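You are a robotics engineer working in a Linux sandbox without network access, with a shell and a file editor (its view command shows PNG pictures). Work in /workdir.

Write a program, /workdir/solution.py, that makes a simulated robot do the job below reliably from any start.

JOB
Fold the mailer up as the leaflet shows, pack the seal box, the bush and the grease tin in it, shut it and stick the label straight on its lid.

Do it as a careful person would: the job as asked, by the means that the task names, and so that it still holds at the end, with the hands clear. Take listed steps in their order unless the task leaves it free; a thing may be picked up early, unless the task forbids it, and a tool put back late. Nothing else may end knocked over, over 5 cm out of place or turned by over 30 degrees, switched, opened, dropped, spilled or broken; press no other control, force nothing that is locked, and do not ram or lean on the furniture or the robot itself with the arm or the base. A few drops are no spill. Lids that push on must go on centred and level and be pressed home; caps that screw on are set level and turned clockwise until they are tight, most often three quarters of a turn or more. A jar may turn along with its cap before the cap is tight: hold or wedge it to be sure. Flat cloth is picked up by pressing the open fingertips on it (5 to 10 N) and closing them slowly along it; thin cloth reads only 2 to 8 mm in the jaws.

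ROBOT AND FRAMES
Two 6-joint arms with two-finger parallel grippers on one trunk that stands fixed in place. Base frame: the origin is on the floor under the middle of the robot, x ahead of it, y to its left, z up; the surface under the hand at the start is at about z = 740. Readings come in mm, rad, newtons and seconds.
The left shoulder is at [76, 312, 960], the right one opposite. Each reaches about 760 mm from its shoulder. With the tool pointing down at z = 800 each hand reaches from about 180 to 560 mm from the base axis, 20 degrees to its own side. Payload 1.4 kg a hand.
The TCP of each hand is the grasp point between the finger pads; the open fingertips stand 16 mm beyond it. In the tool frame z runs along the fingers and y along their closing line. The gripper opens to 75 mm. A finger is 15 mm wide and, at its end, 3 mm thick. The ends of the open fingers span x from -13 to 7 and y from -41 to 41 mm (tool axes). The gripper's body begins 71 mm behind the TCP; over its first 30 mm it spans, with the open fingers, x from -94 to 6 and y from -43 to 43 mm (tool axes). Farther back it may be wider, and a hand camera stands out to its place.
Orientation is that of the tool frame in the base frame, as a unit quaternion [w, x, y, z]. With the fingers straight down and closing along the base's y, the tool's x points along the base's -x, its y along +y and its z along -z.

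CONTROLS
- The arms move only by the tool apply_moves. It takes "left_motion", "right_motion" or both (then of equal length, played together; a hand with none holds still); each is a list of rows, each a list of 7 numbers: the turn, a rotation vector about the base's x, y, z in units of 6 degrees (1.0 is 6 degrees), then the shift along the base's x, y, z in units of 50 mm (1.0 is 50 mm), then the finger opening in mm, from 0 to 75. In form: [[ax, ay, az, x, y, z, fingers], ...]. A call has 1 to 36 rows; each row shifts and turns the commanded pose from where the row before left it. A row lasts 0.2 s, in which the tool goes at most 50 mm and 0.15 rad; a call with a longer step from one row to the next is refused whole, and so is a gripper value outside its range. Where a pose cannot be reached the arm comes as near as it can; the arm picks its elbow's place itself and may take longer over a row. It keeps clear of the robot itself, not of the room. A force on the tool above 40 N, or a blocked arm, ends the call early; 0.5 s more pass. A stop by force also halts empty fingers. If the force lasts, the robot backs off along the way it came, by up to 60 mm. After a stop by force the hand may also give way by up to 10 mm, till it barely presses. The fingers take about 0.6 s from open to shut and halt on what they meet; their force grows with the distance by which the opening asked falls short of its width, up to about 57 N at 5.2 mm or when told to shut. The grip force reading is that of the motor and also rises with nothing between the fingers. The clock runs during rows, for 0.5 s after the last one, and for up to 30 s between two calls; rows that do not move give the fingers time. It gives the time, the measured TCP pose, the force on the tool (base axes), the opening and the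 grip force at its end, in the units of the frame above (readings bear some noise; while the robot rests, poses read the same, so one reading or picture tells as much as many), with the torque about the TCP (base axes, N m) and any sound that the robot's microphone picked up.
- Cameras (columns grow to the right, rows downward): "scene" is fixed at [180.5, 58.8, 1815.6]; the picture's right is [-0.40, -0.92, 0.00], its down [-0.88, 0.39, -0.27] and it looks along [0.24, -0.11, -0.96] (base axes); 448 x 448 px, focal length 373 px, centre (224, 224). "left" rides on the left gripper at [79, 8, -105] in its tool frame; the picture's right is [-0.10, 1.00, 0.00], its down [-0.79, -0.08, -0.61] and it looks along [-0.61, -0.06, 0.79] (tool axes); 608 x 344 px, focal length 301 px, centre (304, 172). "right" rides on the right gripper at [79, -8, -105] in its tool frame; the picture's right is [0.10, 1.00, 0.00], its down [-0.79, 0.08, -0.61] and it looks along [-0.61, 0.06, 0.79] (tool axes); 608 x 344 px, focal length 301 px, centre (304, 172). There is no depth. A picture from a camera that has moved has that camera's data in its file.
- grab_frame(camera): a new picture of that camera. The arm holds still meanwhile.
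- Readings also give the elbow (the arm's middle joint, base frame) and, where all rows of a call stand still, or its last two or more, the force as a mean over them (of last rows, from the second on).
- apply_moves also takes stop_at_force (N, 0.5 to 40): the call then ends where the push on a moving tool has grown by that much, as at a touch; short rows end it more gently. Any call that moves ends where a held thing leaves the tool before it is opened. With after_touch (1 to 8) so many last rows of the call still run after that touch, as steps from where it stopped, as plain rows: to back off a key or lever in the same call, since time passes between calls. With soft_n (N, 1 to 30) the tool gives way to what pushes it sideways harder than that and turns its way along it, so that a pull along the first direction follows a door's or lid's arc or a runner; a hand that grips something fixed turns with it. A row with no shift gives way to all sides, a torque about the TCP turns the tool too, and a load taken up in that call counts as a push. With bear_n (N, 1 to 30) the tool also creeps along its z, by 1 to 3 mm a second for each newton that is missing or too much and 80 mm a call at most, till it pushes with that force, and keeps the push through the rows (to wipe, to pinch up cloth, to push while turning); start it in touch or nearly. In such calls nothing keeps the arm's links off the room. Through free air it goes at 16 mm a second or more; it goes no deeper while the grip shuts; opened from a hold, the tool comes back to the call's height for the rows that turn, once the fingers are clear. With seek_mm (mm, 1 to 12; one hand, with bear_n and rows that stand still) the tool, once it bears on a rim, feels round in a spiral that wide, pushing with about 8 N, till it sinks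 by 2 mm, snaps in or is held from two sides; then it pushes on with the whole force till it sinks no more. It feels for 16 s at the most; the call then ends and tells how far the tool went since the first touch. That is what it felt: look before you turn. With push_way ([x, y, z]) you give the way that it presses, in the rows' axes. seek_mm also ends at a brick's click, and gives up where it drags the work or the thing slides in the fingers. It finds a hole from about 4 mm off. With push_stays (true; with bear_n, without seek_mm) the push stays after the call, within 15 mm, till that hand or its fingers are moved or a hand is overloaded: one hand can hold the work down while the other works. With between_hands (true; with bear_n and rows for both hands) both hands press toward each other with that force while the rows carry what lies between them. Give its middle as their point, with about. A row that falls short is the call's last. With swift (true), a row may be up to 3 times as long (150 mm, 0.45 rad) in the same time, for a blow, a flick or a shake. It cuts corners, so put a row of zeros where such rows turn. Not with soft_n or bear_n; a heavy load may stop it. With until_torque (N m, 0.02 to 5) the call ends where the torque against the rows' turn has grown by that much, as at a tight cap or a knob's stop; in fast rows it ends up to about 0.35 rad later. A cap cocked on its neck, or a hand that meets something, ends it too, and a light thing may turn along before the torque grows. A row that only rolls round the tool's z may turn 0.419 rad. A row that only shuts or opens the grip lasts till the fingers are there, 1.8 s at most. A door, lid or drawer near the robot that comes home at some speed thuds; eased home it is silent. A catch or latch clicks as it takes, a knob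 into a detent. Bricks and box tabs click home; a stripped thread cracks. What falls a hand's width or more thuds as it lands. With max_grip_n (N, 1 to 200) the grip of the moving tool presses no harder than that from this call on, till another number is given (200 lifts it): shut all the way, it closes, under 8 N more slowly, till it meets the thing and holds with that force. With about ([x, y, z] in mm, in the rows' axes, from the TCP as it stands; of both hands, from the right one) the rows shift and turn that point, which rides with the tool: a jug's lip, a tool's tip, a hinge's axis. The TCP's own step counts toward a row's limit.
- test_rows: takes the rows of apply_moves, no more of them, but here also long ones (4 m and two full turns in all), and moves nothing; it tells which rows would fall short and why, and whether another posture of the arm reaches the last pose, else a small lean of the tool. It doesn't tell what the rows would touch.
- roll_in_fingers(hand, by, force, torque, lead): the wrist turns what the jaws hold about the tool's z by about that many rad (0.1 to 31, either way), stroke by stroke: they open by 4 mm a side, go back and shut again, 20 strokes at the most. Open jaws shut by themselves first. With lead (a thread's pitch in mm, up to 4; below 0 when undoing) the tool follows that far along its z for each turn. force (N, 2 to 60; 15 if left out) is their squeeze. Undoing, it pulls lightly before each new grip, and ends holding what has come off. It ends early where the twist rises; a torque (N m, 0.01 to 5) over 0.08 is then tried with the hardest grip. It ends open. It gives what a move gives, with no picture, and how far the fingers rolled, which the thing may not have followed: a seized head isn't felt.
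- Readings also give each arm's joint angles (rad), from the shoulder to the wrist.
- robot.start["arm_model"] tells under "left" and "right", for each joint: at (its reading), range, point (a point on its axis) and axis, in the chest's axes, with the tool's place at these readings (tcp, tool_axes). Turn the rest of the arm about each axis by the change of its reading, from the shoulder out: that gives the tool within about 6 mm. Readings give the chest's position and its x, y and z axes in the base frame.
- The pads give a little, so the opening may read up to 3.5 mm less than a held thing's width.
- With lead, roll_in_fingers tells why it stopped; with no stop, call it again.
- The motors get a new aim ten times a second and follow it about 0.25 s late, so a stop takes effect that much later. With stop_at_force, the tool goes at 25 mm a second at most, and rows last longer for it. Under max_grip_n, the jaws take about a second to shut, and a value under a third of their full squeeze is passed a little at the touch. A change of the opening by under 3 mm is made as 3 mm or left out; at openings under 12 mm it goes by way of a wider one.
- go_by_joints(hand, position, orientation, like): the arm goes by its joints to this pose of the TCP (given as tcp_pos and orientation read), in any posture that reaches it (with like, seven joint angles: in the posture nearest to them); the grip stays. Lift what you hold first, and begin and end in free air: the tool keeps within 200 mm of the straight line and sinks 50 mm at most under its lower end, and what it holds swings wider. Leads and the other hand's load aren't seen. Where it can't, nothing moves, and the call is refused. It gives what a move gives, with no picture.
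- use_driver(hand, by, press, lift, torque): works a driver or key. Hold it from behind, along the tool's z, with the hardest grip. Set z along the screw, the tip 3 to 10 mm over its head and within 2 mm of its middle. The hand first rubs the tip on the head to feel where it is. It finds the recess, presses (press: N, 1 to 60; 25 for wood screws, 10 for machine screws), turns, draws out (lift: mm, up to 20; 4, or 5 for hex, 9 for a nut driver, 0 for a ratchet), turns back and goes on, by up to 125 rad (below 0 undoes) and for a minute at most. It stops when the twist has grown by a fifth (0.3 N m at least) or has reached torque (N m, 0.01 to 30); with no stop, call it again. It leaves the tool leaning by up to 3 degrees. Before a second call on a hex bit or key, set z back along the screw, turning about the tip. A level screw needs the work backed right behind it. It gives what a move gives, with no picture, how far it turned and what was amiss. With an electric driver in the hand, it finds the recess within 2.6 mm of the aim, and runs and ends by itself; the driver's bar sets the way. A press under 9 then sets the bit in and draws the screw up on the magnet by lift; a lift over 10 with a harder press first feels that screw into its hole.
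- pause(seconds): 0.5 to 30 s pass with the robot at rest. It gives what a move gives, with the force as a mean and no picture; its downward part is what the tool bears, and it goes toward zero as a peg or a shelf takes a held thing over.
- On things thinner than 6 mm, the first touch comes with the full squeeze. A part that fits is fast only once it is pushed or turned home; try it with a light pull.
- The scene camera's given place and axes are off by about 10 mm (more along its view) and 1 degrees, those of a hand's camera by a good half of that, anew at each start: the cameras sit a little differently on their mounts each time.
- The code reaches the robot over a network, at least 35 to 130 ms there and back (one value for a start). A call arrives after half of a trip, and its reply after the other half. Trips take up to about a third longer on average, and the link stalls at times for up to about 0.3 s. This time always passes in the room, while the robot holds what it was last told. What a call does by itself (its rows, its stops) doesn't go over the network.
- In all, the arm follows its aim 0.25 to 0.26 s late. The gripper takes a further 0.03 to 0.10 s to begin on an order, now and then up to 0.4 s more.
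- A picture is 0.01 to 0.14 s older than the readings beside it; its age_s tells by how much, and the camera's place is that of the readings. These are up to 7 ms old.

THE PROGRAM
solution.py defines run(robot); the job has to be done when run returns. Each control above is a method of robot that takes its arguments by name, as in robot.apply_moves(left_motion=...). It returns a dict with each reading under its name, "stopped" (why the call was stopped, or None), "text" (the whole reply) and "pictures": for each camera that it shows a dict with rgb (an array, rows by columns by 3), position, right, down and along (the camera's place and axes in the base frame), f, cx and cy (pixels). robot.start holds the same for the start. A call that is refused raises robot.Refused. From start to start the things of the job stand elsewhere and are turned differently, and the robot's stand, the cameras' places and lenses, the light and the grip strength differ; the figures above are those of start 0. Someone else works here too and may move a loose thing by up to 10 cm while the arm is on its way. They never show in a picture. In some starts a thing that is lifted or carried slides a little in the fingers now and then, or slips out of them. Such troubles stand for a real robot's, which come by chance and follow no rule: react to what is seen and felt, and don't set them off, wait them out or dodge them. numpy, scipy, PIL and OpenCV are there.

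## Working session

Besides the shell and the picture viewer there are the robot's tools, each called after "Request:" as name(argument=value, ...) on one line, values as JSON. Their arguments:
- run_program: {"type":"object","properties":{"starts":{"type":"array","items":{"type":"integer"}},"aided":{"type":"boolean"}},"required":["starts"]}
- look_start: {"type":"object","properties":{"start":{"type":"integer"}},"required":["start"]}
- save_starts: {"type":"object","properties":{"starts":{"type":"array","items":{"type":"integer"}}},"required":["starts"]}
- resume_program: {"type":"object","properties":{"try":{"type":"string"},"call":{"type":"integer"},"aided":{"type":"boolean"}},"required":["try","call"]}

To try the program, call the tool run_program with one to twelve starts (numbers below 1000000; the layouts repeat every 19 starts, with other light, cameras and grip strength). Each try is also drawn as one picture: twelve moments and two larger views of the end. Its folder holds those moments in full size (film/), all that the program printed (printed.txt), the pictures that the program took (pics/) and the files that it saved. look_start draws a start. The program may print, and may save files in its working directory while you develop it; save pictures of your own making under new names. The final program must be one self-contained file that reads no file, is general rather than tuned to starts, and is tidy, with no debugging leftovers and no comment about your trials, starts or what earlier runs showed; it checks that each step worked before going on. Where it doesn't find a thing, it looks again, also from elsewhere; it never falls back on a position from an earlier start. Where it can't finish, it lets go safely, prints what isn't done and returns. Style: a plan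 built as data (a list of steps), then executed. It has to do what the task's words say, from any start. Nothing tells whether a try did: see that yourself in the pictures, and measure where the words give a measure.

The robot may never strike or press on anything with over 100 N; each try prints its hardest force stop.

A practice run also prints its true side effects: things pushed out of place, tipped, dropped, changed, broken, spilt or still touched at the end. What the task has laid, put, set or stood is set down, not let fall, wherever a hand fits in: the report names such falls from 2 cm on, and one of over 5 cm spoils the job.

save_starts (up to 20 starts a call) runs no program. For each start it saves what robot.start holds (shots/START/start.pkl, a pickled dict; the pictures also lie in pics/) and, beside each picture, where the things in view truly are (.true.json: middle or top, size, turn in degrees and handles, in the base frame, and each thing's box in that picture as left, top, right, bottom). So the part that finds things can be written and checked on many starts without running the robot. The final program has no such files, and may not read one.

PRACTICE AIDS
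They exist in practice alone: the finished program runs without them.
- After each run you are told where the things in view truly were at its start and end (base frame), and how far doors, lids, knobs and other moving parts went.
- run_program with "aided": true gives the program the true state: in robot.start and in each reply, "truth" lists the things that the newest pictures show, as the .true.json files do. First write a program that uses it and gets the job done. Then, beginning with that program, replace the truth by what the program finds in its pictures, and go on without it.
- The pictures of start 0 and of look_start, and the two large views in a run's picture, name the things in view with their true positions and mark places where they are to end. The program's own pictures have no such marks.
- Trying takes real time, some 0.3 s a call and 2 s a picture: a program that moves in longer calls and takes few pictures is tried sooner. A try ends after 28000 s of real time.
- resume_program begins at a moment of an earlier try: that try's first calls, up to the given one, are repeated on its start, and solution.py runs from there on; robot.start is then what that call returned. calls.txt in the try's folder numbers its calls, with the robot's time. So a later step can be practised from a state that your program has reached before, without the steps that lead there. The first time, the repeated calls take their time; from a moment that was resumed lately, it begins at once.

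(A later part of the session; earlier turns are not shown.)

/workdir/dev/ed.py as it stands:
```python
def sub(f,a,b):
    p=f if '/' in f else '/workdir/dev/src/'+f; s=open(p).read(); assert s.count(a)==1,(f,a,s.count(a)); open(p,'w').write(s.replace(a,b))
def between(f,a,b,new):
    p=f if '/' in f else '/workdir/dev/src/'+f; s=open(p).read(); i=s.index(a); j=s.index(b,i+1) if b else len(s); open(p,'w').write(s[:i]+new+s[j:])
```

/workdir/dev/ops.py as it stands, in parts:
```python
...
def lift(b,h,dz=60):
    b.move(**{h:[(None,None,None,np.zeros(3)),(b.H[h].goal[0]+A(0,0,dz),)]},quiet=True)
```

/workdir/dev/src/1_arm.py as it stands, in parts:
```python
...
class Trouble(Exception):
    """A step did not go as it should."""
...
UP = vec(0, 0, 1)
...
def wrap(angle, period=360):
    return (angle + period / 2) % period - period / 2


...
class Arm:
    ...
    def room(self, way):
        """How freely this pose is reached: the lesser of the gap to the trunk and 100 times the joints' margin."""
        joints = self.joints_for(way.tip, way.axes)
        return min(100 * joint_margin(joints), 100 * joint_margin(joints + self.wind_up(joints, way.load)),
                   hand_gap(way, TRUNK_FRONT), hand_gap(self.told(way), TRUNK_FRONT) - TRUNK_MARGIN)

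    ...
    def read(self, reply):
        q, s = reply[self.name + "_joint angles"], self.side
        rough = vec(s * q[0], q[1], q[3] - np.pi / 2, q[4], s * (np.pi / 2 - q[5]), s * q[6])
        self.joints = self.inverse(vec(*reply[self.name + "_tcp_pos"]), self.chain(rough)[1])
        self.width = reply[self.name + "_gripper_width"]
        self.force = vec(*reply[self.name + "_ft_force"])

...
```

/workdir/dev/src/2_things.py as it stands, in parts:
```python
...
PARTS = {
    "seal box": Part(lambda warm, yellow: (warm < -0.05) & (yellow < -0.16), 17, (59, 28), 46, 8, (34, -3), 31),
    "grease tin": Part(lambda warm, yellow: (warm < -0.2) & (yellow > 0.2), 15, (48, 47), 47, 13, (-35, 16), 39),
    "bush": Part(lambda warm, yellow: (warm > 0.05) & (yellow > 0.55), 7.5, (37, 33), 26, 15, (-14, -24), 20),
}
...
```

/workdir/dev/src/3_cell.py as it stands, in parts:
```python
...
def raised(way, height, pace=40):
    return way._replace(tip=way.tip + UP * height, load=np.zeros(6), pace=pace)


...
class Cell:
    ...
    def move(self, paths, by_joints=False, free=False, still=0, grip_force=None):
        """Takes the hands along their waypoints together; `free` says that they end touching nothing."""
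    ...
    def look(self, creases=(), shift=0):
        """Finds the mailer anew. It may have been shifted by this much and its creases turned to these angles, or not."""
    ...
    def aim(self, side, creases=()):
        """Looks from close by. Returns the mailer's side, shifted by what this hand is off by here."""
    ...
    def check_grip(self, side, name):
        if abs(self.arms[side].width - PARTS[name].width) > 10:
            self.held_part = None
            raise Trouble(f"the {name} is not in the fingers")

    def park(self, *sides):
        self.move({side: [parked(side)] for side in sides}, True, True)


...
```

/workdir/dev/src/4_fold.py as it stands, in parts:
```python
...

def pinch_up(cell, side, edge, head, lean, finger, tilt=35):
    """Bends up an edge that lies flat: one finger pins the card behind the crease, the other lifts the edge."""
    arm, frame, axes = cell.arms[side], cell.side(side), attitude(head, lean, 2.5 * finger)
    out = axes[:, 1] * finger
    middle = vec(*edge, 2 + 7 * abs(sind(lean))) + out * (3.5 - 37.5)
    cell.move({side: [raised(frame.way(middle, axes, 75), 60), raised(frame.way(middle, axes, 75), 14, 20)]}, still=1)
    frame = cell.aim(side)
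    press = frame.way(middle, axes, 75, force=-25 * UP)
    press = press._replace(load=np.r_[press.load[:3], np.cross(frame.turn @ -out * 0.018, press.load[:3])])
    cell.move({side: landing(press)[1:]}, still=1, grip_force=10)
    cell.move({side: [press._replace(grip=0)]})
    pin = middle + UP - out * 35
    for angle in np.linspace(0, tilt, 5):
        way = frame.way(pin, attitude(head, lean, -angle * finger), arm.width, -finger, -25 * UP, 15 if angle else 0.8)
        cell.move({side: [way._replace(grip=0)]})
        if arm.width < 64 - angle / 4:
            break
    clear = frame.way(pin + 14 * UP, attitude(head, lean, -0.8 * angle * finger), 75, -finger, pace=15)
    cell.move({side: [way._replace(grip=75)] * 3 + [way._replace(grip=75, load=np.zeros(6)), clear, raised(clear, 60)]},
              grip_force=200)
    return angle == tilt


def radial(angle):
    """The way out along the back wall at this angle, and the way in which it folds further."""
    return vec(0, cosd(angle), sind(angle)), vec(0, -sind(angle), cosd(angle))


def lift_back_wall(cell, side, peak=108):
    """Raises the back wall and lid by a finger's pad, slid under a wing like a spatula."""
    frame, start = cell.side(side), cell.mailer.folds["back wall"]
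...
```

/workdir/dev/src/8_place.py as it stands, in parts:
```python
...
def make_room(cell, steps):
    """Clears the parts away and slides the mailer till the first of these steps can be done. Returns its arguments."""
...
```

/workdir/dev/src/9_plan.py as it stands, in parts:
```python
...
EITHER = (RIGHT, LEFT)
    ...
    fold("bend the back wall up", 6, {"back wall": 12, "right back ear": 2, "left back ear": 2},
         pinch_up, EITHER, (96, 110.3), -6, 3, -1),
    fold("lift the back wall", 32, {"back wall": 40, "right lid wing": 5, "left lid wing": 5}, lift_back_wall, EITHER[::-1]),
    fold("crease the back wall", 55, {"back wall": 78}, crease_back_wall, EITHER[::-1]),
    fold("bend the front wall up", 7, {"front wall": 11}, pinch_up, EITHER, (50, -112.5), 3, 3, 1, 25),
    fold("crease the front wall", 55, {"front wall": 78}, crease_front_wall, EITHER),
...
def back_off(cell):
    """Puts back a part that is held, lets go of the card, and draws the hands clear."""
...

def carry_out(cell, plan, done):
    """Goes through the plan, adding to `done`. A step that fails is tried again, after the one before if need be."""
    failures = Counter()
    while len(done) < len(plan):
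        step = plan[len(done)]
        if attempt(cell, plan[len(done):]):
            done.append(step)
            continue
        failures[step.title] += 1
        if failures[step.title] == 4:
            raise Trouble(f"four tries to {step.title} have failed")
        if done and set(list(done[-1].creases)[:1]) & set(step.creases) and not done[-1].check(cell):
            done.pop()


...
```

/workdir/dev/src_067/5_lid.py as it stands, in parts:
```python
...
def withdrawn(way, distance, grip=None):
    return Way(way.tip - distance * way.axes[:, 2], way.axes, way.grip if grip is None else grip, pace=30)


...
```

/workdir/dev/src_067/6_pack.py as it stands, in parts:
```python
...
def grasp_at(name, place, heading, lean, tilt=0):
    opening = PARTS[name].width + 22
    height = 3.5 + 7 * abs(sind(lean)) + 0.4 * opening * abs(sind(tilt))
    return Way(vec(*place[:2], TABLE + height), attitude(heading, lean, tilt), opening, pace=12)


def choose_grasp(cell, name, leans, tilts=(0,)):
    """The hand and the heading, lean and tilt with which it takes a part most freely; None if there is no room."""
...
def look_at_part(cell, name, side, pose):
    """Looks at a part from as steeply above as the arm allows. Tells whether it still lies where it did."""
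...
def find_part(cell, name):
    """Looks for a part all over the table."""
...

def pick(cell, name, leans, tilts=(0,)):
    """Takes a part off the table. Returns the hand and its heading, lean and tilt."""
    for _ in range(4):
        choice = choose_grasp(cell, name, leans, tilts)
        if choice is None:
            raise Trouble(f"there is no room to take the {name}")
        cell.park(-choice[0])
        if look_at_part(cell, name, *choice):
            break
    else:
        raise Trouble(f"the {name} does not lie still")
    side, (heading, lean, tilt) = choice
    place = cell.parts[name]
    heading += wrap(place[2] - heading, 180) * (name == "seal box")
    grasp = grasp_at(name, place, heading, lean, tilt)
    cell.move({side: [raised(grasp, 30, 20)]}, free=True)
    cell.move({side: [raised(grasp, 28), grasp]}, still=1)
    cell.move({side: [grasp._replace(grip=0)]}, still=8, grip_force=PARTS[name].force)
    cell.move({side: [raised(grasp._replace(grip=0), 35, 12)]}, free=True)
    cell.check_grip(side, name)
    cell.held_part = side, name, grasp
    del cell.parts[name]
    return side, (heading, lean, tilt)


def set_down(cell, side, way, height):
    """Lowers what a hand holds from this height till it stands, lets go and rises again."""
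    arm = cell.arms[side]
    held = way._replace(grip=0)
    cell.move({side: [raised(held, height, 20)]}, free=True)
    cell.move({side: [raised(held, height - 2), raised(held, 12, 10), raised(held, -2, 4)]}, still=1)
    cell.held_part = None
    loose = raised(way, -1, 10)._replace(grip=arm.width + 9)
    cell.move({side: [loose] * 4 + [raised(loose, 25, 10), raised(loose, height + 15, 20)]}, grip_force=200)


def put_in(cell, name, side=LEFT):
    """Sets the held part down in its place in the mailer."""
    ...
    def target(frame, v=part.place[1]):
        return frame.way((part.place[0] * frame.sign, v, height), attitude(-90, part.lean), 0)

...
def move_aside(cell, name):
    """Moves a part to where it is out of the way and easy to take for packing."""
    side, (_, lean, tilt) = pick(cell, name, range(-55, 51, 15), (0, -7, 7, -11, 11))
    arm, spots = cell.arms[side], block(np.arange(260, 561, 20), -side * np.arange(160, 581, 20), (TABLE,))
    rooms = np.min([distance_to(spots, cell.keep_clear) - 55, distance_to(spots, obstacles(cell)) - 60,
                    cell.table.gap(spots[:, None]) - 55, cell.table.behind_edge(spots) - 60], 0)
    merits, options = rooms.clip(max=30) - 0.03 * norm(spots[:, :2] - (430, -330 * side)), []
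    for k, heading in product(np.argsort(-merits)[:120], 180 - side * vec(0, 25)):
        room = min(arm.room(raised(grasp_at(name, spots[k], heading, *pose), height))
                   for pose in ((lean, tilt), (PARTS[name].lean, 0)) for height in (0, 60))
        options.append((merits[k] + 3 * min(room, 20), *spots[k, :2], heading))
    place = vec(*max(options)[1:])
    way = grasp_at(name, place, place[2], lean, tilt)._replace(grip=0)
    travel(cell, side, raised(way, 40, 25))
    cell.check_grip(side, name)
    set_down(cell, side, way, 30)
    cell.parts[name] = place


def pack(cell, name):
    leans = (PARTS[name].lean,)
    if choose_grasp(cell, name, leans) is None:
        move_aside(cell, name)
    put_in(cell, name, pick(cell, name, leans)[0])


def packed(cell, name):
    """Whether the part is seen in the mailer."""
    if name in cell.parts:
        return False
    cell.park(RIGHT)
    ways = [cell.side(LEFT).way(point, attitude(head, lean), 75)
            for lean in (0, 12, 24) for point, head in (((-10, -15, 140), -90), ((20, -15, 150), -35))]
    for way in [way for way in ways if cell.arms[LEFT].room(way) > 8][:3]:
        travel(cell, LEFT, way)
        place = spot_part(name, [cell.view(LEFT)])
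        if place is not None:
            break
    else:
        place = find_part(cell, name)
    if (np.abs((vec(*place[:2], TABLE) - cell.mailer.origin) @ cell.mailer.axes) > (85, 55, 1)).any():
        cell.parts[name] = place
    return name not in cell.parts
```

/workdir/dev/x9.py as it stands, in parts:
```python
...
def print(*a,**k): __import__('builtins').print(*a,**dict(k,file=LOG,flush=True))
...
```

```bash
cd /workdir; cat dev/src/8_place.py dev/harness.py dev/x9.py
```

```text
# ---------------------------------------------------------------- making room

USUAL_PLACE, SLIDE_COST = vec(430, -20, -92), 25
PLACES = block(np.arange(294, 511, 12), np.arange(-130, 201, 15), np.arange(-114, -65, 6))


class Rehearsal(Cell):
    """A stand-in for the cell that notes the hands' poses instead of moving them."""

    def __init__(self, cell, mailer):
        vars(self).update(vars(cell), arms=deepcopy(cell.arms), mailer=mailer, parts={}, poses={RIGHT: [], LEFT: []})
        self.home()
        self.poses = {RIGHT: [], LEFT: []}

    def move(self, paths, by_joints=False, free=False, still=0, grip_force=None):
        for side, ways in paths.items():
            arm = self.arms[side]
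            self.poses[side] += ways[-1:] if by_joints else ways
            arm.goal, arm.width = ways[-1], 66
            arm.joints = arm.aim = arm.joints_for(arm.goal.tip, arm.goal.axes)

    def aim(self, side, creases=()):
        return self.side(side)

    def check_grip(self, side, name):
        pass


def placed(places, points):
    """Points given in the mailer's frame, for each of these places of it."""
    turns = Rotation.from_rotvec(np.outer(places[:, 2], UP), degrees=True).as_matrix()
    return points @ turns.transpose(0, 2, 1) + (places * (1, 1, 0) + TABLE * UP)[:, None], turns


def thinned(points, axis):
    """Of the points in each 8 mm column along this axis, the one that is least along it."""
    points = points[np.argsort(points[:, axis])]
    columns = np.round(np.delete(points, axis, 1) / 8) @ (1, 1000)
    return points[np.unique(columns, return_index=True)[1]]


class Needs:
    """What a step asks of the mailer's place: the hands' poses, and the space that they and the card take."""

    def __init__(self, cell, action, arguments, mailer):
        stand_in = Rehearsal(cell, mailer)
        action(stand_in, *arguments)
        self.arguments, self.poses = arguments, {}
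        for side, ways in ((side, ways) for side, ways in stand_in.poses.items() if ways):
            arm, axes = cell.arms[side], np.array([way.axes for way in ways])
            tcps = np.array([way.tip for way in ways]) - axes @ TIP
            joints = np.array([arm.joints_for(way.tip, way.axes) for way in ways])
            wound = joints + [arm.wind_up(angles, way.load) for angles, way in zip(joints, ways)]
            self.poses[side] = ((tcps - mailer.origin) @ mailer.axes, mailer.axes.T @ axes,
                                np.array([joints, wound]) - arm.inverse(tcps, axes))
        hands = np.concatenate([hand_points(way) for ways in stand_in.poses.values() for way in ways])
        told = np.concatenate([hand_points(cell.arms[side].told(way)) - (TRUNK_MARGIN, 0, 0)
                               for side, ways in stand_in.poses.items() for way in ways] + [hands])
        hands, told, card = ((points - mailer.origin) @ mailer.axes for points in (hands, told, mailer.surface(7)))
        low = thinned(np.r_[hands, card], 2)
        self.space = np.r_[low[norm(low[:, :2] / (150, 100)) > 1], thinned(told[abs(told[:, 2] - 126) < 45], 1)]
        self.feet = thinned(np.r_[hands[hands[:, 2] < 5], block((-91, 91), (-75, 54), (0,))], 2)
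        self.everywhere = self.rooms(cell, PLACES)

    def rooms(self, cell, places):
        """For each place, how many mm or hundredths of a rad the step has to spare there."""
        rooms = cell.table.behind_edge(placed(places, self.feet)[0]).min(1)
        for side, (tcps, axes, offsets) in self.poses.items():
            tcps, turns = placed(places, tcps)
            joints = cell.arms[side].inverse(tcps, turns[:, None] @ axes)[:, None] + offsets
            rooms = np.minimum(rooms, 100 * joint_margin(joints).min((1, 2)))
        near = rooms > -8
        if near.any():
            rooms[near] = np.minimum(rooms[near], cell.table.gap(placed(places[near], self.space)[0]) - 4)
        return rooms


def rehearse(cell, plan):
    """Works out what each step needs, and the room that it has at each place on the table."""
    mailer = Mailer(USUAL_PLACE)
    for step in plan:
        cell.needs[step.title] = [Needs(cell, step.sketch or step.action, arguments, mailer) for arguments in step.ways]
        mailer = mailer.changed(folds=step.creases)


def schedule(cell, steps, slides):
    """For each of these steps, the mailer's place and the way to do it, with much room and few slides in all.

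    The more `slides` have just been made, the less another is worth.
    """
    here = cell.mailer.place
    places, low = np.r_[[here], PLACES], (cell.mailer.surface(14) - cell.mailer.origin) @ cell.mailer.axes
    rooms = [np.array([np.r_[needs.rooms(cell, places[:1]), needs.everywhere - 2] for needs in cell.needs[step.title]])
             for step in steps]
    totals = [np.zeros(len(places))]
    for room in rooms[::-1]:
        room = room.max(0)
        totals.insert(0, (26 - room).clip(0) ** 2 / 12 + 30 * (6 - room).clip(0) - 0.02 * room
                      + np.minimum(totals[0], totals[0].min() + SLIDE_COST))
    totals[0][1:] += SLIDE_COST * 2 ** slides + 0.05 * norm((PLACES - here) * (1, 1, 4))
    for _ in range(60):
        best = np.argmin(totals[0])
        gaps = cell.table.gap(placed(np.linspace(here, places[best], 8), low)[0])
        if gaps.min() >= min(gaps[0] - 3, 8):
            break
        totals[0][best] += 1000
    chosen = []
    for step, room, total in zip(steps, rooms, totals):
        if total[best] > total.min() + SLIDE_COST:
            best = np.argmin(total + 0.05 * norm((places - places[best]) * (1, 1, 4)))
        chosen.append((places[best], cell.needs[step.title][np.argmax(room[:, best].clip(max=25))]))
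    return chosen


def slide_by_wall(cell, shift):
    """Carries the mailer along the table by a finished side wall, as far as an arm reaches. Returns how far."""
    def grasp(side, share):
        return anchor_grasp(Side(cell.mailer.changed(shift * share), side))._replace(grip=0)

    def merit(side, share):
        room = min(cell.arms[side].room(raised(grasp(side, k), z)) for k in (0, share) for z in (0, 75))
        return min(room, 12) + 0.03 * room + 5 * share

    side, share = max(product(cell.mailer.walled, (0.3, 0.6, 1)), key=lambda choice: merit(*choice))
    end = grasp(side, share)
    cell.park(-side)
    anchor(cell, side, 0)
    cell.move({side: [end]}, still=1)
    cell.move({side: [end._replace(grip=38)] * 3 + [withdrawn(raised(end, 40), 25, 38)]}, grip_force=200)
    return shift * share


def slide_by_pressing(cell, shift):
    """Drags the mailer along the table under the fingertips of both hands, as far as they reach. Returns how far."""
    mailer = cell.mailer
    card = mailer.surface(10)
    if mailer.folds["lid"] > 70:
        spots, card = [(72, 0, LID_HEIGHT)], card[:0]
    else:
        spots = [(u, v, CARD) for u, v in ((140, 20), (140, -15), (50, 10), (20, 10))]
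        if mailer.folds["back wall"] < 4:
            spots.append((70, 165, CARD))
        card = card[card[:, 2] > TABLE + 8]

    def presser(side, share, spot, head, lean):
        return Side(mailer.changed(shift * share), side).way(spot + UP * 7 * sind(lean), attitude(head, lean), 40,
                                                             force=-8 * UP, pace=12)

    def options(side, share):
        for pose in product(spots, (0, -30, 30, -60), (5, 24, 42)):
            start, end = presser(side, 0, *pose), presser(side, share, *pose)
            room = min(*map(cell.arms[side].room, (start, end, raised(start, 60), raised(end, 60))), 2 * hand_gap(start, card))
            yield min(room, 11) + 0.1 * min(room, 25) + 0.02 * pose[0][0], share, pose

    def merit(pair):
        right, left = (presser(side, 0, *option[2]) for side, option in zip(NAME, pair))
        return pair[0][0] + pair[1][0] + 6 * pair[0][1] + min(hand_gap(right, hand_points(left)), 30)

    pair = max((pair for share in (0.4, 1) for pair in product(*(sorted(options(side, share))[-8:] for side in NAME))), key=merit)
    paths = {side: [presser(side, share * k, *pose) for k in (0, 0.3, 0.6, 0.85, 1, 1)] for side, (_, share, pose) in zip(NAME, pair)}
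    drags = {side: 3 * unit(path[-1].tip - path[0].tip) for side, path in paths.items()}
    cell.home()
    cell.move({side: [raised(path[0], 60)] for side, path in paths.items()}, True, True)
    cell.move({side: landing(path[0]) for side, path in paths.items()})
    for k in range(1, 6):
        cell.move({side: [path[k]._replace(load=path[k].load + np.r_[drags[side], 0, 0, 0])] for side, path in paths.items()})
        for side, arm in cell.arms.items():
            drag = drags[side] + 0.2 * (arm.goal.tip - arm.pose()[0]) * (1, 1, 0)
            drags[side] = unit(drag) * min(norm(drag), 9)
    cell.move({side: path[-1:] for side, path in paths.items()})
    let_go(cell, RIGHT, LEFT)
    return shift * pair[0][1]


def slide(cell, place):
    by_wall = cell.mailer.walled and cell.mailer.folds["lid"] < 70
    cell.look(shift=(slide_by_wall if by_wall else slide_by_pressing)(cell, place - cell.mailer.place))


def make_room(cell, steps):
    """Clears the parts away and slides the mailer till the first of these steps can be done. Returns its arguments."""
    slides = 0
    for _ in range(9):
        chosen = schedule(cell, steps, slides)
        place, needs = chosen[0]
        card = (cell.mailer.surface(14) - cell.mailer.origin) @ cell.mailer.axes
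        swept = np.concatenate([*placed(np.linspace(cell.mailer.place, place, 6), card)[0]]
                               + [placed(spot[None], later.space)[0][0] for spot, later in chosen])
        cell.keep_clear = thinned(swept[swept[:, 2] < TABLE + 28], 2)
        in_the_way = [name for name, spot in cell.parts.items()
                      if distance_to(part_rim(name, spot), cell.keep_clear).min() < 16]
        if in_the_way and steps[0].action is not pack:
            move_aside(cell, in_the_way[0])
        elif (place != cell.mailer.place).any():
            slide(cell, place)
            slides += 1
        else:
            cell.home()
            return needs.arguments
    raise Trouble("the mailer does not go where there is room for the step")
# ---- dev harness
import os,sys,pickle,time
np.set_printoptions(precision=1,suppress=True,linewidth=200)
DRY='fake.py' in sys.argv[0]
LOG=open('log.txt','a') if os.path.exists('.link') else sys.stdout
def say(*a): print(*a,file=LOG,flush=True)
def short(n): return ''.join(w[0] for w in n.split())
class Spy:
    def __init__(s,robot,n=0): s.robot=robot; s.n=n; s.start=robot.start; s.Refused=robot.Refused; s.truth={}; s.last=robot.start
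    def recent(s): return {k:t for k,t in s.truth.items() if s.n-t['n']<3}
    def __getattr__(s,k):
        def f(**kw):
            r=getattr(s.robot,k)(**kw); s.n+=1
            s.fresh={t['name']:dict(t,n=s.n) for t in r.get('truth') or []}; s.truth.update(s.fresh)
            if k!='grab_frame': s.last=r
            ex=[l for l in r.get('text','').split('\n') if l and not l.startswith(('left_','right_','t:','chest','left joints allow','right joints allow','stops so far'))]
            if ex and k!='grab_frame': say('  !!',s.n,str(ex)[:230])
            return r
        return f
_view,_scene=Cell.view,Cell.scene_view
def keep(cell,v,tag):
    if os.path.exists('.link'):
        os.makedirs('v',exist_ok=True); n=cell.robot.n
        pickle.dump(dict(v=dict(v.__dict__,rgb=None,hidden=np.packbits(v.hidden)),tag=tag,m=(cell.mailer.place,cell.mailer.folds),truth=cell.robot.fresh),open(f'v/{n:03d}.pkl','wb')); cv2.imwrite(f'v/{n:03d}_{tag}.png',v.rgb[...,::-1])
    return v
Cell.view=lambda c,s:keep(c,_view(c,s),NAME[s]); Cell.scene_view=lambda c:keep(c,_scene(c),'scene')
def freeze(o):
    if isinstance(o,Way): return ('Way',tuple(o))
    if type(o).__name__ in('Arm','Mailer','Table','View','Needs'): return ('obj',type(o).__name__,freeze(o.__dict__))
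    if isinstance(o,dict): return {k:freeze(v) for k,v in o.items()}
    if isinstance(o,(list,tuple)): return ('seq',[freeze(v) for v in o])
    return o
def thaw(o):
    if isinstance(o,tuple):
        if o[0]=='Way': return Way(*o[1])
        if o[0]=='seq': return [thaw(v) for v in o[1]]
        x=object.__new__(globals()[o[1]]); x.__dict__.update(thaw(o[2])); return x
    return {k:thaw(v) for k,v in o.items()} if isinstance(o,dict) else o
def save(cell,tag=''):
    os.makedirs('st',exist_ok=True); pickle.dump(freeze({k:v for k,v in cell.__dict__.items() if k!='robot'}),open(f'st/{cell.robot.n}.pkl','wb')); cell.__dict__.pop('dev',0)
    say(f'== call {cell.robot.n} t={cell.robot.last["t"]:.0f}',tag)
def resume(robot,run,n,st='*'):
    import glob
    c=object.__new__(Cell); c.__dict__.update(thaw(pickle.load(open(glob.glob(f'/workdir/runs/{run:03d}_start{st}/st/{n}.pkl')[0],'rb')))); c.robot=Spy(robot,n); c.__dict__.pop('dev',0)
    if DRY: robot.adopt(c)
    return c
def now(cell,*names):
    T=cell.robot.fresh; return {short(k[7:]):round(t['now']) for k,t in T.items() if 'now' in t and (k[7:] in names if names else abs(t['now'])>1.5)}
def show(cell,side,tag=''):
    a=cell.arms[side]; M=cell.mailer.axes.T; t,R=a.pose()
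    say('  ',cell.robot.n,tag,a.name[0],'at',(M@(a.goal.tip-cell.mailer.origin)).round().astype(int),'err',M@(t-a.goal.tip),'F',M@a.force,'cmd',M@a.goal.load[:3],'w',round(a.width),now(cell))
def compare(cell):
    m=cell.robot.truth.get('mailer')
    if m: say('  ',cell.robot.n,'pose',cell.mailer.place,'-truth',cell.mailer.place-(*m['centre'][:2],m['yaw']),{short(k):(round(a),round(cell.robot.recent().get('mailer '+k,{}).get('now',-99))) for k,a in cell.mailer.folds.items() if abs(a)>3 or abs(cell.robot.recent().get('mailer '+k,{}).get('now',0))>3})

_look=Cell.look
def sync(cell):
    if DRY: return
    cell.scene_view(); T=cell.robot.recent(); m=T['mailer']; p=vec(*m['centre'][:2],m['yaw'])
    if not hasattr(cell,'off'): cell.off=cell.mailer.place-p
    cell.mailer=Mailer(p+cell.off,{k:T.get('mailer '+k,{}).get('now',a) for k,a in cell.mailer.folds.items()})
    say('  ',cell.robot.n,'at',p,{short(k):round(a) for k,a in cell.mailer.folds.items() if abs(a)>1.5})
def truth_look(cell,ranges=None,span=None):
    cell.home()
    if DRY: cell.mailer=cell.mailer.changed(folds={k:(a+b)/2 for k,(a,b) in (ranges or {}).items()}); return cell.mailer.folds
    for s in NAME: cell.view(s)
    sync(cell); return cell.mailer.folds
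def stepwise(cell,side,ways,n,tag=''):
    for k in range(0,len(ways),n): _move(cell,{side:ways[k:k+n]}); show(cell,side,tag)
_move=_plain=Cell.move
TRACE=[0]; SNAP=[0]
def traced(cell,paths,*a,**k):
    if DRY and os.environ.get('FAST'): return _plain(cell,paths,*a,**k)
    if DRY: return _move(cell,paths,*a,**k)
    if TRACE[0] and len(paths)==1 and len(list(paths.values())[0])>8:
        (s,w),=paths.items(); return stepwise(cell,s,w,TRACE[0])
    _move(cell,paths,*a,**k)
    if TRACE[0]:
        for s in paths:
            if cell.arms[s].goal.load.any():
                show(cell,s)
                if SNAP[0]: cell.view(s)
Cell.move=traced

_aim=Cell.aim
def loud_aim(cell,side,*a):
    if DRY: return cell.side(side)
    f=_aim(cell,side,*a); say('   aim',NAME[side][0],cell.mailer.axes.T@(f.origin-cell.mailer.origin),turn_of(f.turn@cell.side(side).turn.T)[2].round(1)); return f
Cell.aim=loud_aim

def both_look(cell,ranges=None,span=(30,30,10)):
    if DRY: return truth_look(cell,ranges)
    f=_look(cell,ranges,span); cell.scene_view(); compare(cell); return f

def guard(f):
    def run(robot):
        try: f(robot)
        except Exception:
            if DRY: raise
            import traceback; say(*traceback.format_exc().split('\n')[-4:])
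    return run
Cell.look=both_look

def rng(a,b,d): return (d,d) if DRY else (a,b)
def peek(c,s,tag=''): c.view(s); show(c,s,tag)
def tl(c,tag,**dry):
    names={short(k):k for k in PANELS}
    f=truth_look(c,{names[k]:(v,v) for k,v in dry.items()}); save(c,tag); return {short(k):v for k,v in f.items()}
def where(c,s,tag=''):
    c.view(s); m=c.robot.fresh.get('mailer')
    if m: p=vec(*m['centre'][:2],m['yaw'])+getattr(c,'off',0)-c.mailer.place; say('  ',c.robot.n,tag,'shift',(c.mailer.axes.T@np.r_[p[:2],0])[:2],round(p[2]),'z',m['centre'][2],'tilt',m['tilt'],now(c,*[k for k in PANELS if 'wall' in k]))
WHERE=[0]
def traced2(cell,paths,*a,**k):
    traced(cell,paths,*a,**k)
    if WHERE[0] and not DRY: where(cell,WHERE[0],''.join(NAME[s][0] for s in paths))
Cell.move=traced2

_send=Cell.send
def noted_send(c,motions,options):
    try: return _send(c,motions,options)
    finally:
        if not DRY:
            f=sys._getframe(1); who=[]
            while f and len(who)<2:
                if f.f_code.co_name not in('move','play','traced','traced2','traced3','stepwise'): who.append(f'{f.f_code.co_name}:{f.f_lineno-f.f_code.co_firstlineno}')
                f=f.f_back
            M=c.mailer.axes.T; r=c.robot.last; I=lambda v:' '.join(f'{x:.0f}' for x in v)
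            with open('trace.txt','a') as o:
                for s,a in c.arms.items():
                    t=a.pose()[0]; load=getattr(a,'lastload',np.zeros(6))
                    if a.name+'_motion' in motions or load.any():
                        o.write(f"{c.robot.n} {'<'.join(who)} {a.name[0].upper() if a.name+'_motion' in motions else a.name[0]} at {I(M@(t-c.mailer.origin))} err {I(M@(t-a.pose(a.aim)[0]))} cmd {I(M@load[:3])} F {I(-M@a.force)} w {a.width:.0f} g {r[a.name+'_grasp_force']:.0f}\n".replace('-0 ','0 '))
Cell.send=noted_send
_row=Arm.row
def noted_row(a,j,g,load): a.lastload=load; return _row(a,j,g,load)
Arm.row=noted_row
CELL=[None]; TRUST=[0]
def judged_look(cell,ranges=(),shift=0):
    if DRY:
        cell.home(); cell.move({side: [cell.abreast(side)] for side in NAME}, True, True); cell.clicked=True; cell.mailer=cell.mailer.changed(shift+np.random.randn(3)*(2,2,.7),{k:np.float64(a) for k,a in {**cell.mailer.folds,**dict(ranges)}.items()}); return
    _look(cell,ranges,shift); cell.scene_view(); T=cell.robot.recent(); m=T.get('mailer'); M=cell.mailer
    if not m: return
    p=vec(*m['centre'][:2],m['yaw']); e=M.place-p-cell.off-np.r_[np.cross(UP*np.radians(cell.off[2]),np.r_[p[:2]-cell.p0[:2],0])[:2],0]
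    tf={k:T['mailer '+k]['now'] for k in M.folds if 'mailer '+k in T}
    bad={k:a for k,a in tf.items() if abs(a-M.folds[k])>(14 if k[-3:]in('ear','top') or 'inner' in k else 8)}; far=norm(e[:2])>9 or abs(e[2])>3
    say('  ',cell.robot.n,'at',p.astype(int),'err',e,'share',round(SHARE[0],2),' '.join(f'{short(k)}={tf.get(k,-99):.0f}/{M.folds[k]:.0f}' for k in M.folds if k in bad or k in(ranges or{}) or abs(tf.get(k,0)-cell.seen.get(k,0))>6 and k in tf),'BAD'*bool(bad or far))
    cell.seen.update(tf)
    if TRUST[0]: cell.mailer=M.changed(-e*far,bad)
Cell.look=judged_look
SHARE=[0]; _track=track
def track(*a): r=_track(*a); SHARE[0]=r[1]; return r
STEP=[None]; _attempt=attempt
def attempt(c,steps):
    STEP[0]=steps[0]; r=_attempt(c,steps); save(c,steps[0].title+' '+('ok' if r else 'FAILED')); return r
_mr=make_room
def make_room(c,steps):
    a=_mr(c,steps); say('  ',c.robot.n,'go',a[:1],[int(n.rooms(c,c.mailer.place[None])[0]) for n in c.needs[steps[0].title]]); return a
_slide=slide
def slide(c,p): say('  ',c.robot.n,'slide',c.mailer.place.round(),p); _slide(c,p)
_ma=move_aside
def move_aside(c,k): p=c.parts[k]; _ma(c,k); say('  ',c.robot.n,'aside',k,p.round(),c.parts[k])
_cal=calibrate
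def calibrate(c):
    CELL[0]=c; v=_cal(c); m=c.robot.truth.get('mailer'); c.seen={}
    if m: c.p0=vec(*m['centre'][:2],m['yaw']); c.off=c.mailer.place-c.p0; say('off',c.off)
    return v
_re=rehearse
def rehearse(c,p): _re(c,p); save(c,'ready')
def print(*a,**k): __import__('builtins').print(*a,**dict(k,file=LOG,flush=True))
_run=run
@guard
def run(robot): _run(Spy(robot))
_T=Trouble.__init__
def _ti(s,*a):
    _T(s,*a); import inspect; say('   raised in',[f'{f.function}:{f.lineno}' for f in inspect.stack()[1:7] if f.function not in('traced','traced2','_move')])
Trouble.__init__=_ti
```

```bash
cd /workdir; cat dev/ed.py; sed -n 1,30p dev/src/1_arm.py; cat dev/src/2_things.py | sed -n 1,75p; cat dev/x10.py | tail -40
```

```text
def sub(f,a,b):
    p=f if '/' in f else '/workdir/dev/src/'+f; s=open(p).read(); assert s.count(a)==1,(f,a,s.count(a)); open(p,'w').write(s.replace(a,b))
def between(f,a,b,new):
    p=f if '/' in f else '/workdir/dev/src/'+f; s=open(p).read(); i=s.index(a); j=s.index(b,i+1) if b else len(s); open(p,'w').write(s[:i]+new+s[j:])
"""Fold a roll-end mailer, pack three parts in it, shut it and label it.

Lengths are in mm, forces in N and angles in degrees, but for the arms' joints (rad).
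The mailer's own frame has its origin under the middle of its floor, u to the right,
v toward the lid and z up. Moves are written for its right side and mirrored for the left.
"""
import re
from collections import Counter, namedtuple
from contextlib import suppress
from copy import copy, deepcopy
from functools import cached_property, lru_cache, partial
from itertools import product

import cv2
import numpy as np
from scipy.ndimage import distance_transform_edt, map_coordinates
from scipy.optimize import least_squares
from scipy.spatial import ConvexHull
from scipy.spatial.transform import Rotation

TABLE = 740.0
RIGHT, LEFT = 1, -1
NAME = {RIGHT: "right", LEFT: "left"}


class Trouble(Exception):
    """A step did not go as it should."""


# ---------------------------------------------------------------- geometry


# ---------------------------------------------------------------- the parts, the label and the table

# A part: the test for its colour, the height and size of what has that colour, its width in the jaws,
# and its place in the mailer with the hand's lean there.
Part = namedtuple("Part", "colour height size width force place lean")
PARTS = {
    "seal box": Part(lambda warm, yellow: (warm < -0.05) & (yellow < -0.16), 17, (59, 28), 46, 8, (34, -3), 31),
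    "grease tin": Part(lambda warm, yellow: (warm < -0.2) & (yellow > 0.2), 15, (48, 47), 47, 13, (-35, 16), 39),
    "bush": Part(lambda warm, yellow: (warm > 0.05) & (yellow > 0.55), 7.5, (37, 33), 26, 15, (-14, -24), 20),
}
LABEL_SIZE, FEEDER_HEIGHT = (90, 70), 75
MAP_CORNER, MAP_SIZE = vec(100, -700), (750, 1400)


def chroma(view):
    """The picture's log ratios of red to green and of green to blue."""
    logs = np.log(cv2.GaussianBlur(view.rgb.astype(np.float32), (0, 0), 0.6) + 8)
    return logs[..., 0] - logs[..., 1], logs[..., 1] - logs[..., 2]


def wood(view):
    warm, yellow = chroma(view)
    return (warm > 0.02) & (warm < 0.3) & (yellow > 0.11) & (yellow < 0.5)


def from_above(view, image, height):
    """An image of this view laid on a level plane, at 1 px per mm with x to the right; nan where it is not seen."""
    lens = np.array([[view.focal, 0, view.centre[0]], [0, view.focal, view.centre[1]], [0, 0, 1]])
    plane = np.c_[np.eye(3)[:, :2], vec(*MAP_CORNER, TABLE + height) - view.place]
    steep = view.rays(np.indices(image.shape)[::-1].reshape(2, -1).T)[:, 2].reshape(image.shape) < -0.3
    return cv2.warpPerspective(np.where(steep & ~view.hidden, image, np.nan).astype(np.float32), lens @ view.axes.T @ plane,
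                               MAP_SIZE, flags=cv2.INTER_LINEAR | cv2.WARP_INVERSE_MAP, borderValue=np.nan)


def disc(size):
    return cv2.getStructuringElement(cv2.MORPH_ELLIPSE, (size, size))


def opened(mask, size):
    return cv2.morphologyEx(mask.astype(np.uint8), cv2.MORPH_OPEN, disc(size))


def patches(plan, size):
    """The wholly seen patches of a mask from above, holes filled and spurs cut off: middle, heading and sides."""
    def outlines(mask):
        found = cv2.findContours(mask, cv2.RETR_LIST, cv2.CHAIN_APPROX_NONE)[0]
        return [outline for outline in found if 0.3 < -cv2.contourArea(outline, True) / np.prod(size) < 2]

    mask = cv2.morphologyEx((plan > 0.5).astype(np.uint8), cv2.MORPH_CLOSE, disc(5))
    mask = cv2.drawContours(np.zeros_like(mask), outlines(mask), -1, 1, cv2.FILLED)
    mask = opened(mask, size[1] // 7 * 2 + 1)
    unseen = cv2.dilate(np.isnan(plan).astype(np.uint8), disc(5))
    for outline in outlines(mask):
        if unseen[outline[:, 0, 1], outline[:, 0, 0]].mean() < 0.05:
            _, sides, angle = cv2.minAreaRect(outline)
            moments = cv2.moments(cv2.convexHull(outline))
            yield (MAP_CORNER + vec(moments["m10"], moments["m01"]) / moments["m00"],
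                   angle + 90 * (sides[1] > sides[0]), vec(max(sides), min(sides)) + 0.5)


def ring(middle, radius):
    angles = np.arange(0, 360, 10)
    return middle[:2] + radius * np.c_[cosd(angles), sind(angles)]


def spot_part(name, views):
    """Where a part lies, by the view that shows it best: x, y and the heading of its long side; None if none does."""
    part, found = PARTS[name], []
    for view in views:
        ground = from_above(view, wood(view) | (view.blueness[1] == 1), part.height)
        for middle, heading, sides in patches(from_above(view, part.colour(*chroma(view)), part.height), part.size):
            around = sample(ground, ring(middle, part.size[0] / 2 + 20) - MAP_CORNER, 0)
            misfit, sight = np.abs(sides / part.size - 1).max(), np.r_[middle, TABLE] - view.place
def trial(cell,side,edge,head,lean,finger,gf,load=25,pre=2.5,top=14):
    arm, frame, axes = cell.arms[side], cell.side(side), attitude(head, lean, pre * finger)
    out = axes[:, 1] * finger
    middle = vec(*edge, 2 + 7 * abs(sind(lean))) + out * (3.5 - 37.5)
    cell.move({side: [raised(frame.way(middle, axes, 75), 40), raised(frame.way(middle, axes, 75), 14, 20)]}, still=1)
    frame = _aim(cell,side); cell.mailer=cell.mailer.changed(np.r_[(frame.origin-cell.mailer.origin)[:2]*.5,0])
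    press = frame.way(middle, axes, 75, force=-load * UP)
    press = press._replace(load=np.r_[press.load[:3], np.cross(frame.turn @ -out * 0.018, press.load[:3])])
    cell.move({side: landing(press)[1:]}, still=1, grip_force=gf)
    cell.move({side: [press._replace(grip=0)]}); W=[f'{arm.width:.0f}']
    pin = middle + UP - out * 35
    for angle in (0,top/2,top,top,top):
        way = frame.way(pin, attitude(head, lean, -angle * finger), arm.width, -finger, -load * UP, 15 if angle else 0.8)
        cell.move({side: [way._replace(grip=0)]},still=3*(len(W)>3)); W.append(f'{arm.width:.0f}/{cell.robot.last[arm.name+"_grasp_force"]:.0f}')
        if arm.width < 62: break
    cell.scene_view(); t=now(cell,'front wall','back wall','right back ear','left back ear')
    clear = frame.way(pin + 14 * UP, attitude(head, lean, -0.8 * angle * finger), 75, -finger, pace=15)
    cell.move({side: [way._replace(grip=75)] * 3 + [way._replace(grip=75, load=np.zeros(6)), clear, raised(clear, 30)]},grip_force=200)
    say(NAME[side][0],'h',head,'l',lean,'gf',gf,'load',load,'pre',pre,':',*W,t)
@guard
def run(robot):
    c=resume(robot,72,110,4); c.home()
    for h,l,gf,pre in((3,3,10,2.5),(3,3,16,2.5),(7,3,10,2.5),(7,3,16,2.5),(7,6,13,2.5),(-5,-3,13,2.5),(0,3,13,5),(3,3,20,2.5)):
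        trial(c,LEFT,(50,-112.5),h,l,1,gf,pre=pre)
```

```bash
cd /workdir; cat > /tmp/e.py <<'EOF'
exec(open('dev/ed.py').read())
sub('1_arm.py','from contextlib import suppress','from contextlib import contextmanager, suppress')
sub('4_fold.py','still=1, grip_force=10)','still=1, grip_force=15)')
sub('4_fold.py','-25 * UP, 15 if angle else 0.8)','-25 * UP, 9 if angle else 0.8)')
sub('4_fold.py','''def pinch_up(cell, side, edge, head, lean, finger, tilt=35):
    """Bends up an edge that lies flat: one finger pins the card behind the crease, the other lifts the edge."""''',
'''def pinch_up(cell, side, edge, head, lean, finger, tilt):
    """One finger pins the card behind a crease, the other lifts its edge. Tells whether the edge stayed on the pad."""''')
sub('4_fold.py','''    return angle == tilt

''','''    return angle == tilt


def bend_up(cell, side, edge, head, lean, finger, tilt=35):
    """Bends up an edge that lies flat, with the hand turned a little differently each time that it slips."""
    for turn, slant in ((0, 0), (3 * finger, 2), (-3 * finger, 0)):
        if pinch_up(cell, side, edge, head + turn, lean + slant, finger, tilt):
            break

''')
sub('9_plan.py','''         pinch_up, EITHER, (96''','''         bend_up, EITHER, (96''')
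sub('9_plan.py','''pinch_up, EITHER, (50''','''bend_up, EITHER, (50''')
between('3_cell.py','    def check_grip(','    def park(','''    def grips(self, side, name):
        """Whether this part is in the fingers."""
        if abs(self.arms[side].width - PARTS[name].width) > 10:
            self.held_part = None
        return bool(self.held_part)

''')
sub('8_place.py','''    def check_grip(self, side, name):
        pass''','''    def grips(self, side, name):
        return True''')
sub('8_place.py','for _ in range(9):','for _ in range(12):')
between('6_pack.py','def pick(','def set_down(','''def lift(cell, name, side, pose):
    """Grips a part and lifts it a little. Tells whether it has come along."""
    place, (heading, lean, tilt) = cell.parts[name], pose
    grasp = grasp_at(name, place, heading + wrap(place[2] - heading, 180) * (name == "seal box"), lean, tilt)
    cell.move({side: [raised(grasp, 30, 20)]}, free=True)
    cell.move({side: [raised(grasp, 28), grasp]}, still=1)
    cell.move({side: [grasp._replace(grip=0)]}, still=8, grip_force=PARTS[name].force)
    cell.held_part = side, name, grasp
    if cell.grips(side, name):
        cell.move({side: [raised(grasp._replace(grip=0), 35, 12)]}, free=True)
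    if not cell.grips(side, name):
        cell.move({side: [grasp._replace(grip=0)] + [grasp] * 4 + [withdrawn(grasp, 45)]}, grip_force=200)
    return bool(cell.held_part)


def pick(cell, name, leans, tilts=(0,)):
    """Takes a part off the table. Returns the hand with its heading, lean and tilt, or None if there is no room."""
    for _ in range(8):
        choice = choose_grasp(cell, name, leans, tilts)
        if choice is None:
            return None
        cell.park(-choice[0])
        if look_at_part(cell, name, *choice) and lift(cell, name, *choice):
            del cell.parts[name]
            return choice
    raise Trouble(f"the {name} is not to be got hold of")


''')
sub('6_pack.py','''    cell.check_grip(side, name)
    set_down(cell, side, target(cell.aim(side)), 78)''','''    if cell.grips(side, name):
        set_down(cell, side, target(cell.aim(side)), 78)''')
sub('6_pack.py','''    side, (_, lean, tilt) = pick(cell, name, range(-55, 51, 15), (0, -7, 7, -11, 11))
''','''    choice = pick(cell, name, range(-55, 51, 15), (0, -7, 7, -11, 11))
    if choice is None:
        raise Trouble(f"there is no room to take the {name}")
    side, (_, lean, tilt) = choice
''')
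sub('6_pack.py','''    cell.check_grip(side, name)
    set_down(cell, side, way, 30)
    cell.parts[name] = place
''','''    if cell.grips(side, name):
        set_down(cell, side, way, 30)
    else:
        place = find_part(cell, name)
    cell.parts[name] = place
''')
between('6_pack.py','def pack(','def packed(','''def pack(cell, name):
    for _ in range(3):
        choice = pick(cell, name, (PARTS[name].lean,))
        if choice:
            return put_in(cell, name, choice[0])
        move_aside(cell, name)


''')
between('9_plan.py','def attempt(','def carry_out(','''@contextmanager
def recovering(cell, title):
    """Reports trouble within, and backs off from it."""
    try:
        yield
    except Trouble as trouble:
        print(f"{title}: {trouble}")
        back_off(cell)


def attempt(cell, steps):
    """Does the first of these steps and tells whether it has worked."""
    step = steps[0]
    with recovering(cell, step.title):
        step.action(cell, *make_room(cell, steps))
    for _ in range(3):
        with recovering(cell, step.title):
            cell.look(step.creases)
            return step.check(cell)
    raise Trouble(f"it is not to be seen how the try to {step.title} went")


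''')
EOF
python3 /tmp/e.py; grep -n "check_grip" dev/src/*.py dev/*.py; cat dev/fake.py | head -60; cat dev/dryall.sh; sed -n 75,168p dev/src/2_things.py
```

```text
dev/dry.py:38:Cell.check_grip=_cg
"""dry run of solution.py against an ideal robot: reach, row limits, clearances"""
import sys,json
exec(compile(open('/workdir/solution.py').read(),'solution.py','exec'))
from scipy.spatial.transform import Rotation as Rot
class Refused(Exception): pass
class Fake:
    Refused=Refused
    def __init__(s,i):
        s.start=pickle.load(open(f'/workdir/shots/{i}/start.pkl','rb')); s.tr={}; s.i=i
        for c in('left','right','scene'):
            for t in json.load(open(f'/workdir/shots/{i}/pics/000_{c}.true.json'))['things']: s.tr[t['name']]=t
        s.k={g:Arm(g,s.start) for g in NAME}; s.p={g:a.sent for g,a in s.k.items()}; s.w={g:75 for g in NAME}; s.t=0
    def adopt(s,c): s.p={g:a.sent for g,a in c.arms.items()}
    def rep(s):
        r=dict(s.start); r['text']=''; r['truth']=[]; r['stopped']=None; r['t']=s.t
        for g,(p,R) in s.p.items():
            a=s.k[g].inverse(p,R); h=NAME[g]; r[h+'_tcp_pos']=p; r[h+'_joint angles']=[g*a[0],a[1],0,a[2]+np.pi/2,a[3],np.pi/2-g*a[4],g*a[5]]; r[h+'_gripper_width']=s.w[g]
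        return r
    mg=200
    def apply_moves(s,**k):
        s.mg=k.get('max_grip_n',s.mg)
        for g,h in NAME.items():
            for r in k.get(h+'_motion',[]):
                r=np.array(r); assert norm(r[3:6])<=1 and norm(r[:3])*6<=8.59 and 0<=r[6]<=75,r
                s.p[g]=(s.p[g][0]+r[3:6]*50,rotation(r[:3]*6)@s.p[g][1]); s.w[g]=max(r[6],70 if s.mg==10 else 0)
        s.t+=.5+.2*max(len(v) for n,v in k.items() if 'motion' in n); return s.rep()
    def pause(s,**k): return s.rep()
    def grab_frame(s,camera): return dict(pictures=s.start['pictures'],truth=[])
os.makedirs('/tmp/fake',exist_ok=True); os.chdir('/tmp/fake')
if os.path.exists('/workdir/dev/dry.py'): exec(open('/workdir/dev/dry.py').read())
for i in (eval(sys.argv[1]) if not sys.argv[1].isdigit() else [int(sys.argv[1])]):
    FAKE=Fake(i); print('--',i); run(FAKE)
print('dry ok')
#!/bin/bash
cd /workdir; echo "$@" | tr ' ' '\n' | xargs -P2 -I{} sh -c 'python3 dev/fake.py {} > tmp/dry/{}.txt 2>&1'
for i in "$@"; do echo "$i slides $(grep -c ' slide \[' tmp/dry/$i.txt) aside $(grep -c ' aside ' tmp/dry/$i.txt) $(grep '==' tmp/dry/$i.txt | tail -1) rooms $(grep ' go [(]' tmp/dry/$i.txt | python3 -c "
import sys,re
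print(*[max(eval(l[l.rindex('['):])) for l in sys.stdin])")"; grep -v -e '==' -e ' go (' -e ' slide \[' -e ' aside ' -e '^--' -e 'dry ok' tmp/dry/$i.txt | cut -c1-${W:-200} | head -${N:-6}; done
            misfit, sight = np.abs(sides / part.size - 1).max(), np.r_[middle, TABLE] - view.place
            if misfit < 0.33 and np.nansum(around) > 0.4 * np.isfinite(around).sum() + 1:
                found.append((norm(sight) ** 2 / -sight[2] * (0.15 + misfit), vec(*middle, heading)))
    return min(found, key=lambda entry: entry[0])[1] if found else None


def spot_label(views):
    """Where the views best show a white label on a dark feeder amid bare wood: x, y and turn; None if nowhere."""
    def masks(view):
        bare = wood(view)
        red, _, blue = np.median(view.rgb[bare], 0) if bare.any() else (0, 0, 255)
        return (view.rgb.min(2) > min(1.35 * blue, 240),
                (view.rgb[..., 0] < 0.7 * red) & ~bare & (view.blueness[1] != 1), bare)

    plans = np.array([[from_above(view, mask, FEEDER_HEIGHT)[::4, ::4] for mask in masks(view)] for view in views])
    shares, found = np.nansum(plans, 0) / (np.isfinite(plans).sum(0) + 0.2), []
    for turn in range(-145, -34, 5):
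        u, v = np.moveaxis((np.indices((81, 81)).T - 40) * 4 @ rz(turn)[:2, :2], 2, 0)
        label = (abs(u) < 35) & (abs(v) < 45)
        zones = label, (abs(u) < 55) & (abs(v - 38) < 55) & ~label, abs(np.hypot(u, v - 30) - 115) < 10
        merit = np.prod([cv2.filter2D(share, -1, zone / zone.sum()) for share, zone in zip(shares, zones)], 0)
        _, best, _, spot = cv2.minMaxLoc(merit)
        found.append((best, *(MAP_CORNER + 4 * vec(*spot)), turn))
    merit, *place = max(found)
    return vec(*place) if merit > 0.1 else None


def fit_label(view, middle, axes):
    """By how much (x, y, turn) the label is seen off this pose, and the share of its outline that bears it out."""
    white = np.where(view.hidden, np.nan, cv2.morphologyEx(view.rgb.min(2), cv2.MORPH_CLOSE, disc(7)))
    half = vec(*LABEL_SIZE[::-1], 0) / 2
    normals = np.repeat([(1, 0, 0), (0, 1, 0), (-1, 0, 0), (0, -1, 0)], 16, 0)
    tangents = np.cross(UP, normals)
    rim = (normals + tangents * np.tile(np.linspace(-0.85, 0.85, 16), 4)[:, None]) * half
    paper = np.nanpercentile(np.r_[sample(white, view.project(middle + 0.6 * rim @ axes.T)), 100], 80)
    x = np.zeros(3)

    def project(points, x):
        return view.project(middle + (*x[:2], 0) + points @ (rz(x[2]) @ axes).T)

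    for reach in (24, 12, 6, 3):
        pixels, across = outward(lambda points: project(points, x), rim, tangents, normals)
        found, drop = find_edges(white, white > 0.85 * paper, pixels, across, reach)
        good = np.nan_to_num(drop) > 0.2
        x = least_squares(lambda x: np.r_[((project(rim, x) - found) * across).sum(1)[good], x * 0.05],
                          x, loss="cauchy", f_scale=reach / 4).x
    return x, good.mean()


def feeder_points(label, front):
    """Points that fill the feeder under a label at this place, from this far along the label on."""
    points = block(np.arange(-58, 59, 3), np.arange(front, 95, 3), np.arange(FEEDER_HEIGHT, 40, -5))
    return points @ rz(label[2]).T + (*label[:2], TABLE)


class Table:
    """What is fixed about the work: the table's front edge, all that stands on it, and the robot's trunk."""

    GRID = 5

    def __init__(self, views, loose, label):
        """Maps where the views show no bare wood, but for the `loose` points, which belong to the job's things."""
        plans = np.array([from_above(view, wood(view), 0) for view in views])
        bare = opened(np.nansum(plans, 0) > 0.5, 15) > 0
        covered = np.zeros(bare.shape, np.uint8)
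        for point in (loose - MAP_CORNER).astype(int).tolist():
            cv2.circle(covered, point, 22, 1, cv2.FILLED)
        lines = np.arange(250, MAP_SIZE[1] - 250)
        first = bare[lines].argmax(1)
        edge = (np.c_[first, lines] + MAP_CORNER)[bare[lines, first] & (covered[lines, first] == 0)]
        self.edge = least_squares(lambda line: np.polyval(line, edge[:, 1]) - edge[:, 0], (0, np.median(edge[:, 0])),
                                  loss="cauchy", f_scale=5).x
        inward = self.behind_edge(np.indices(MAP_SIZE).T + MAP_CORNER)
        taken = opened(np.isfinite(plans).any(0) & ~bare & (covered == 0) & (inward > 10), 25)
        depth = cv2.distanceTransform(taken, cv2.DIST_L2, 5)[::self.GRID, ::self.GRID].T
        heights = np.arange(0, 300, self.GRID)
        solid = heights < np.maximum(1.5 * depth, (depth > 0) * (FEEDER_HEIGHT + 2))[..., None]
        self.shape = np.array(solid.shape)
        solid[tuple(slice(low, high + 1) for low, high in self.cells(TRUNK_FRONT[[0, -1]]))] = True
        solid[self.cells(feeder_points(label, -LABEL_SIZE[0] / 2))] = True
        self.gaps = (distance_transform_edt(~solid) * self.GRID).clip(0, 99).astype(np.uint8)

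    def cells(self, points):
        cells = ((points - (*MAP_CORNER, TABLE)) / self.GRID + 0.5).clip(0, self.shape - 1).astype(int)
        return tuple(np.moveaxis(cells, -1, 0))

    def gap(self, points):
        """How far the nearest of these points stays from all that is fixed."""
        return self.gaps[self.cells(points)].min(-1).astype(float)

    def behind_edge(self, points):
        return points[..., 0] - np.polyval(self.edge, points[..., 1])
```

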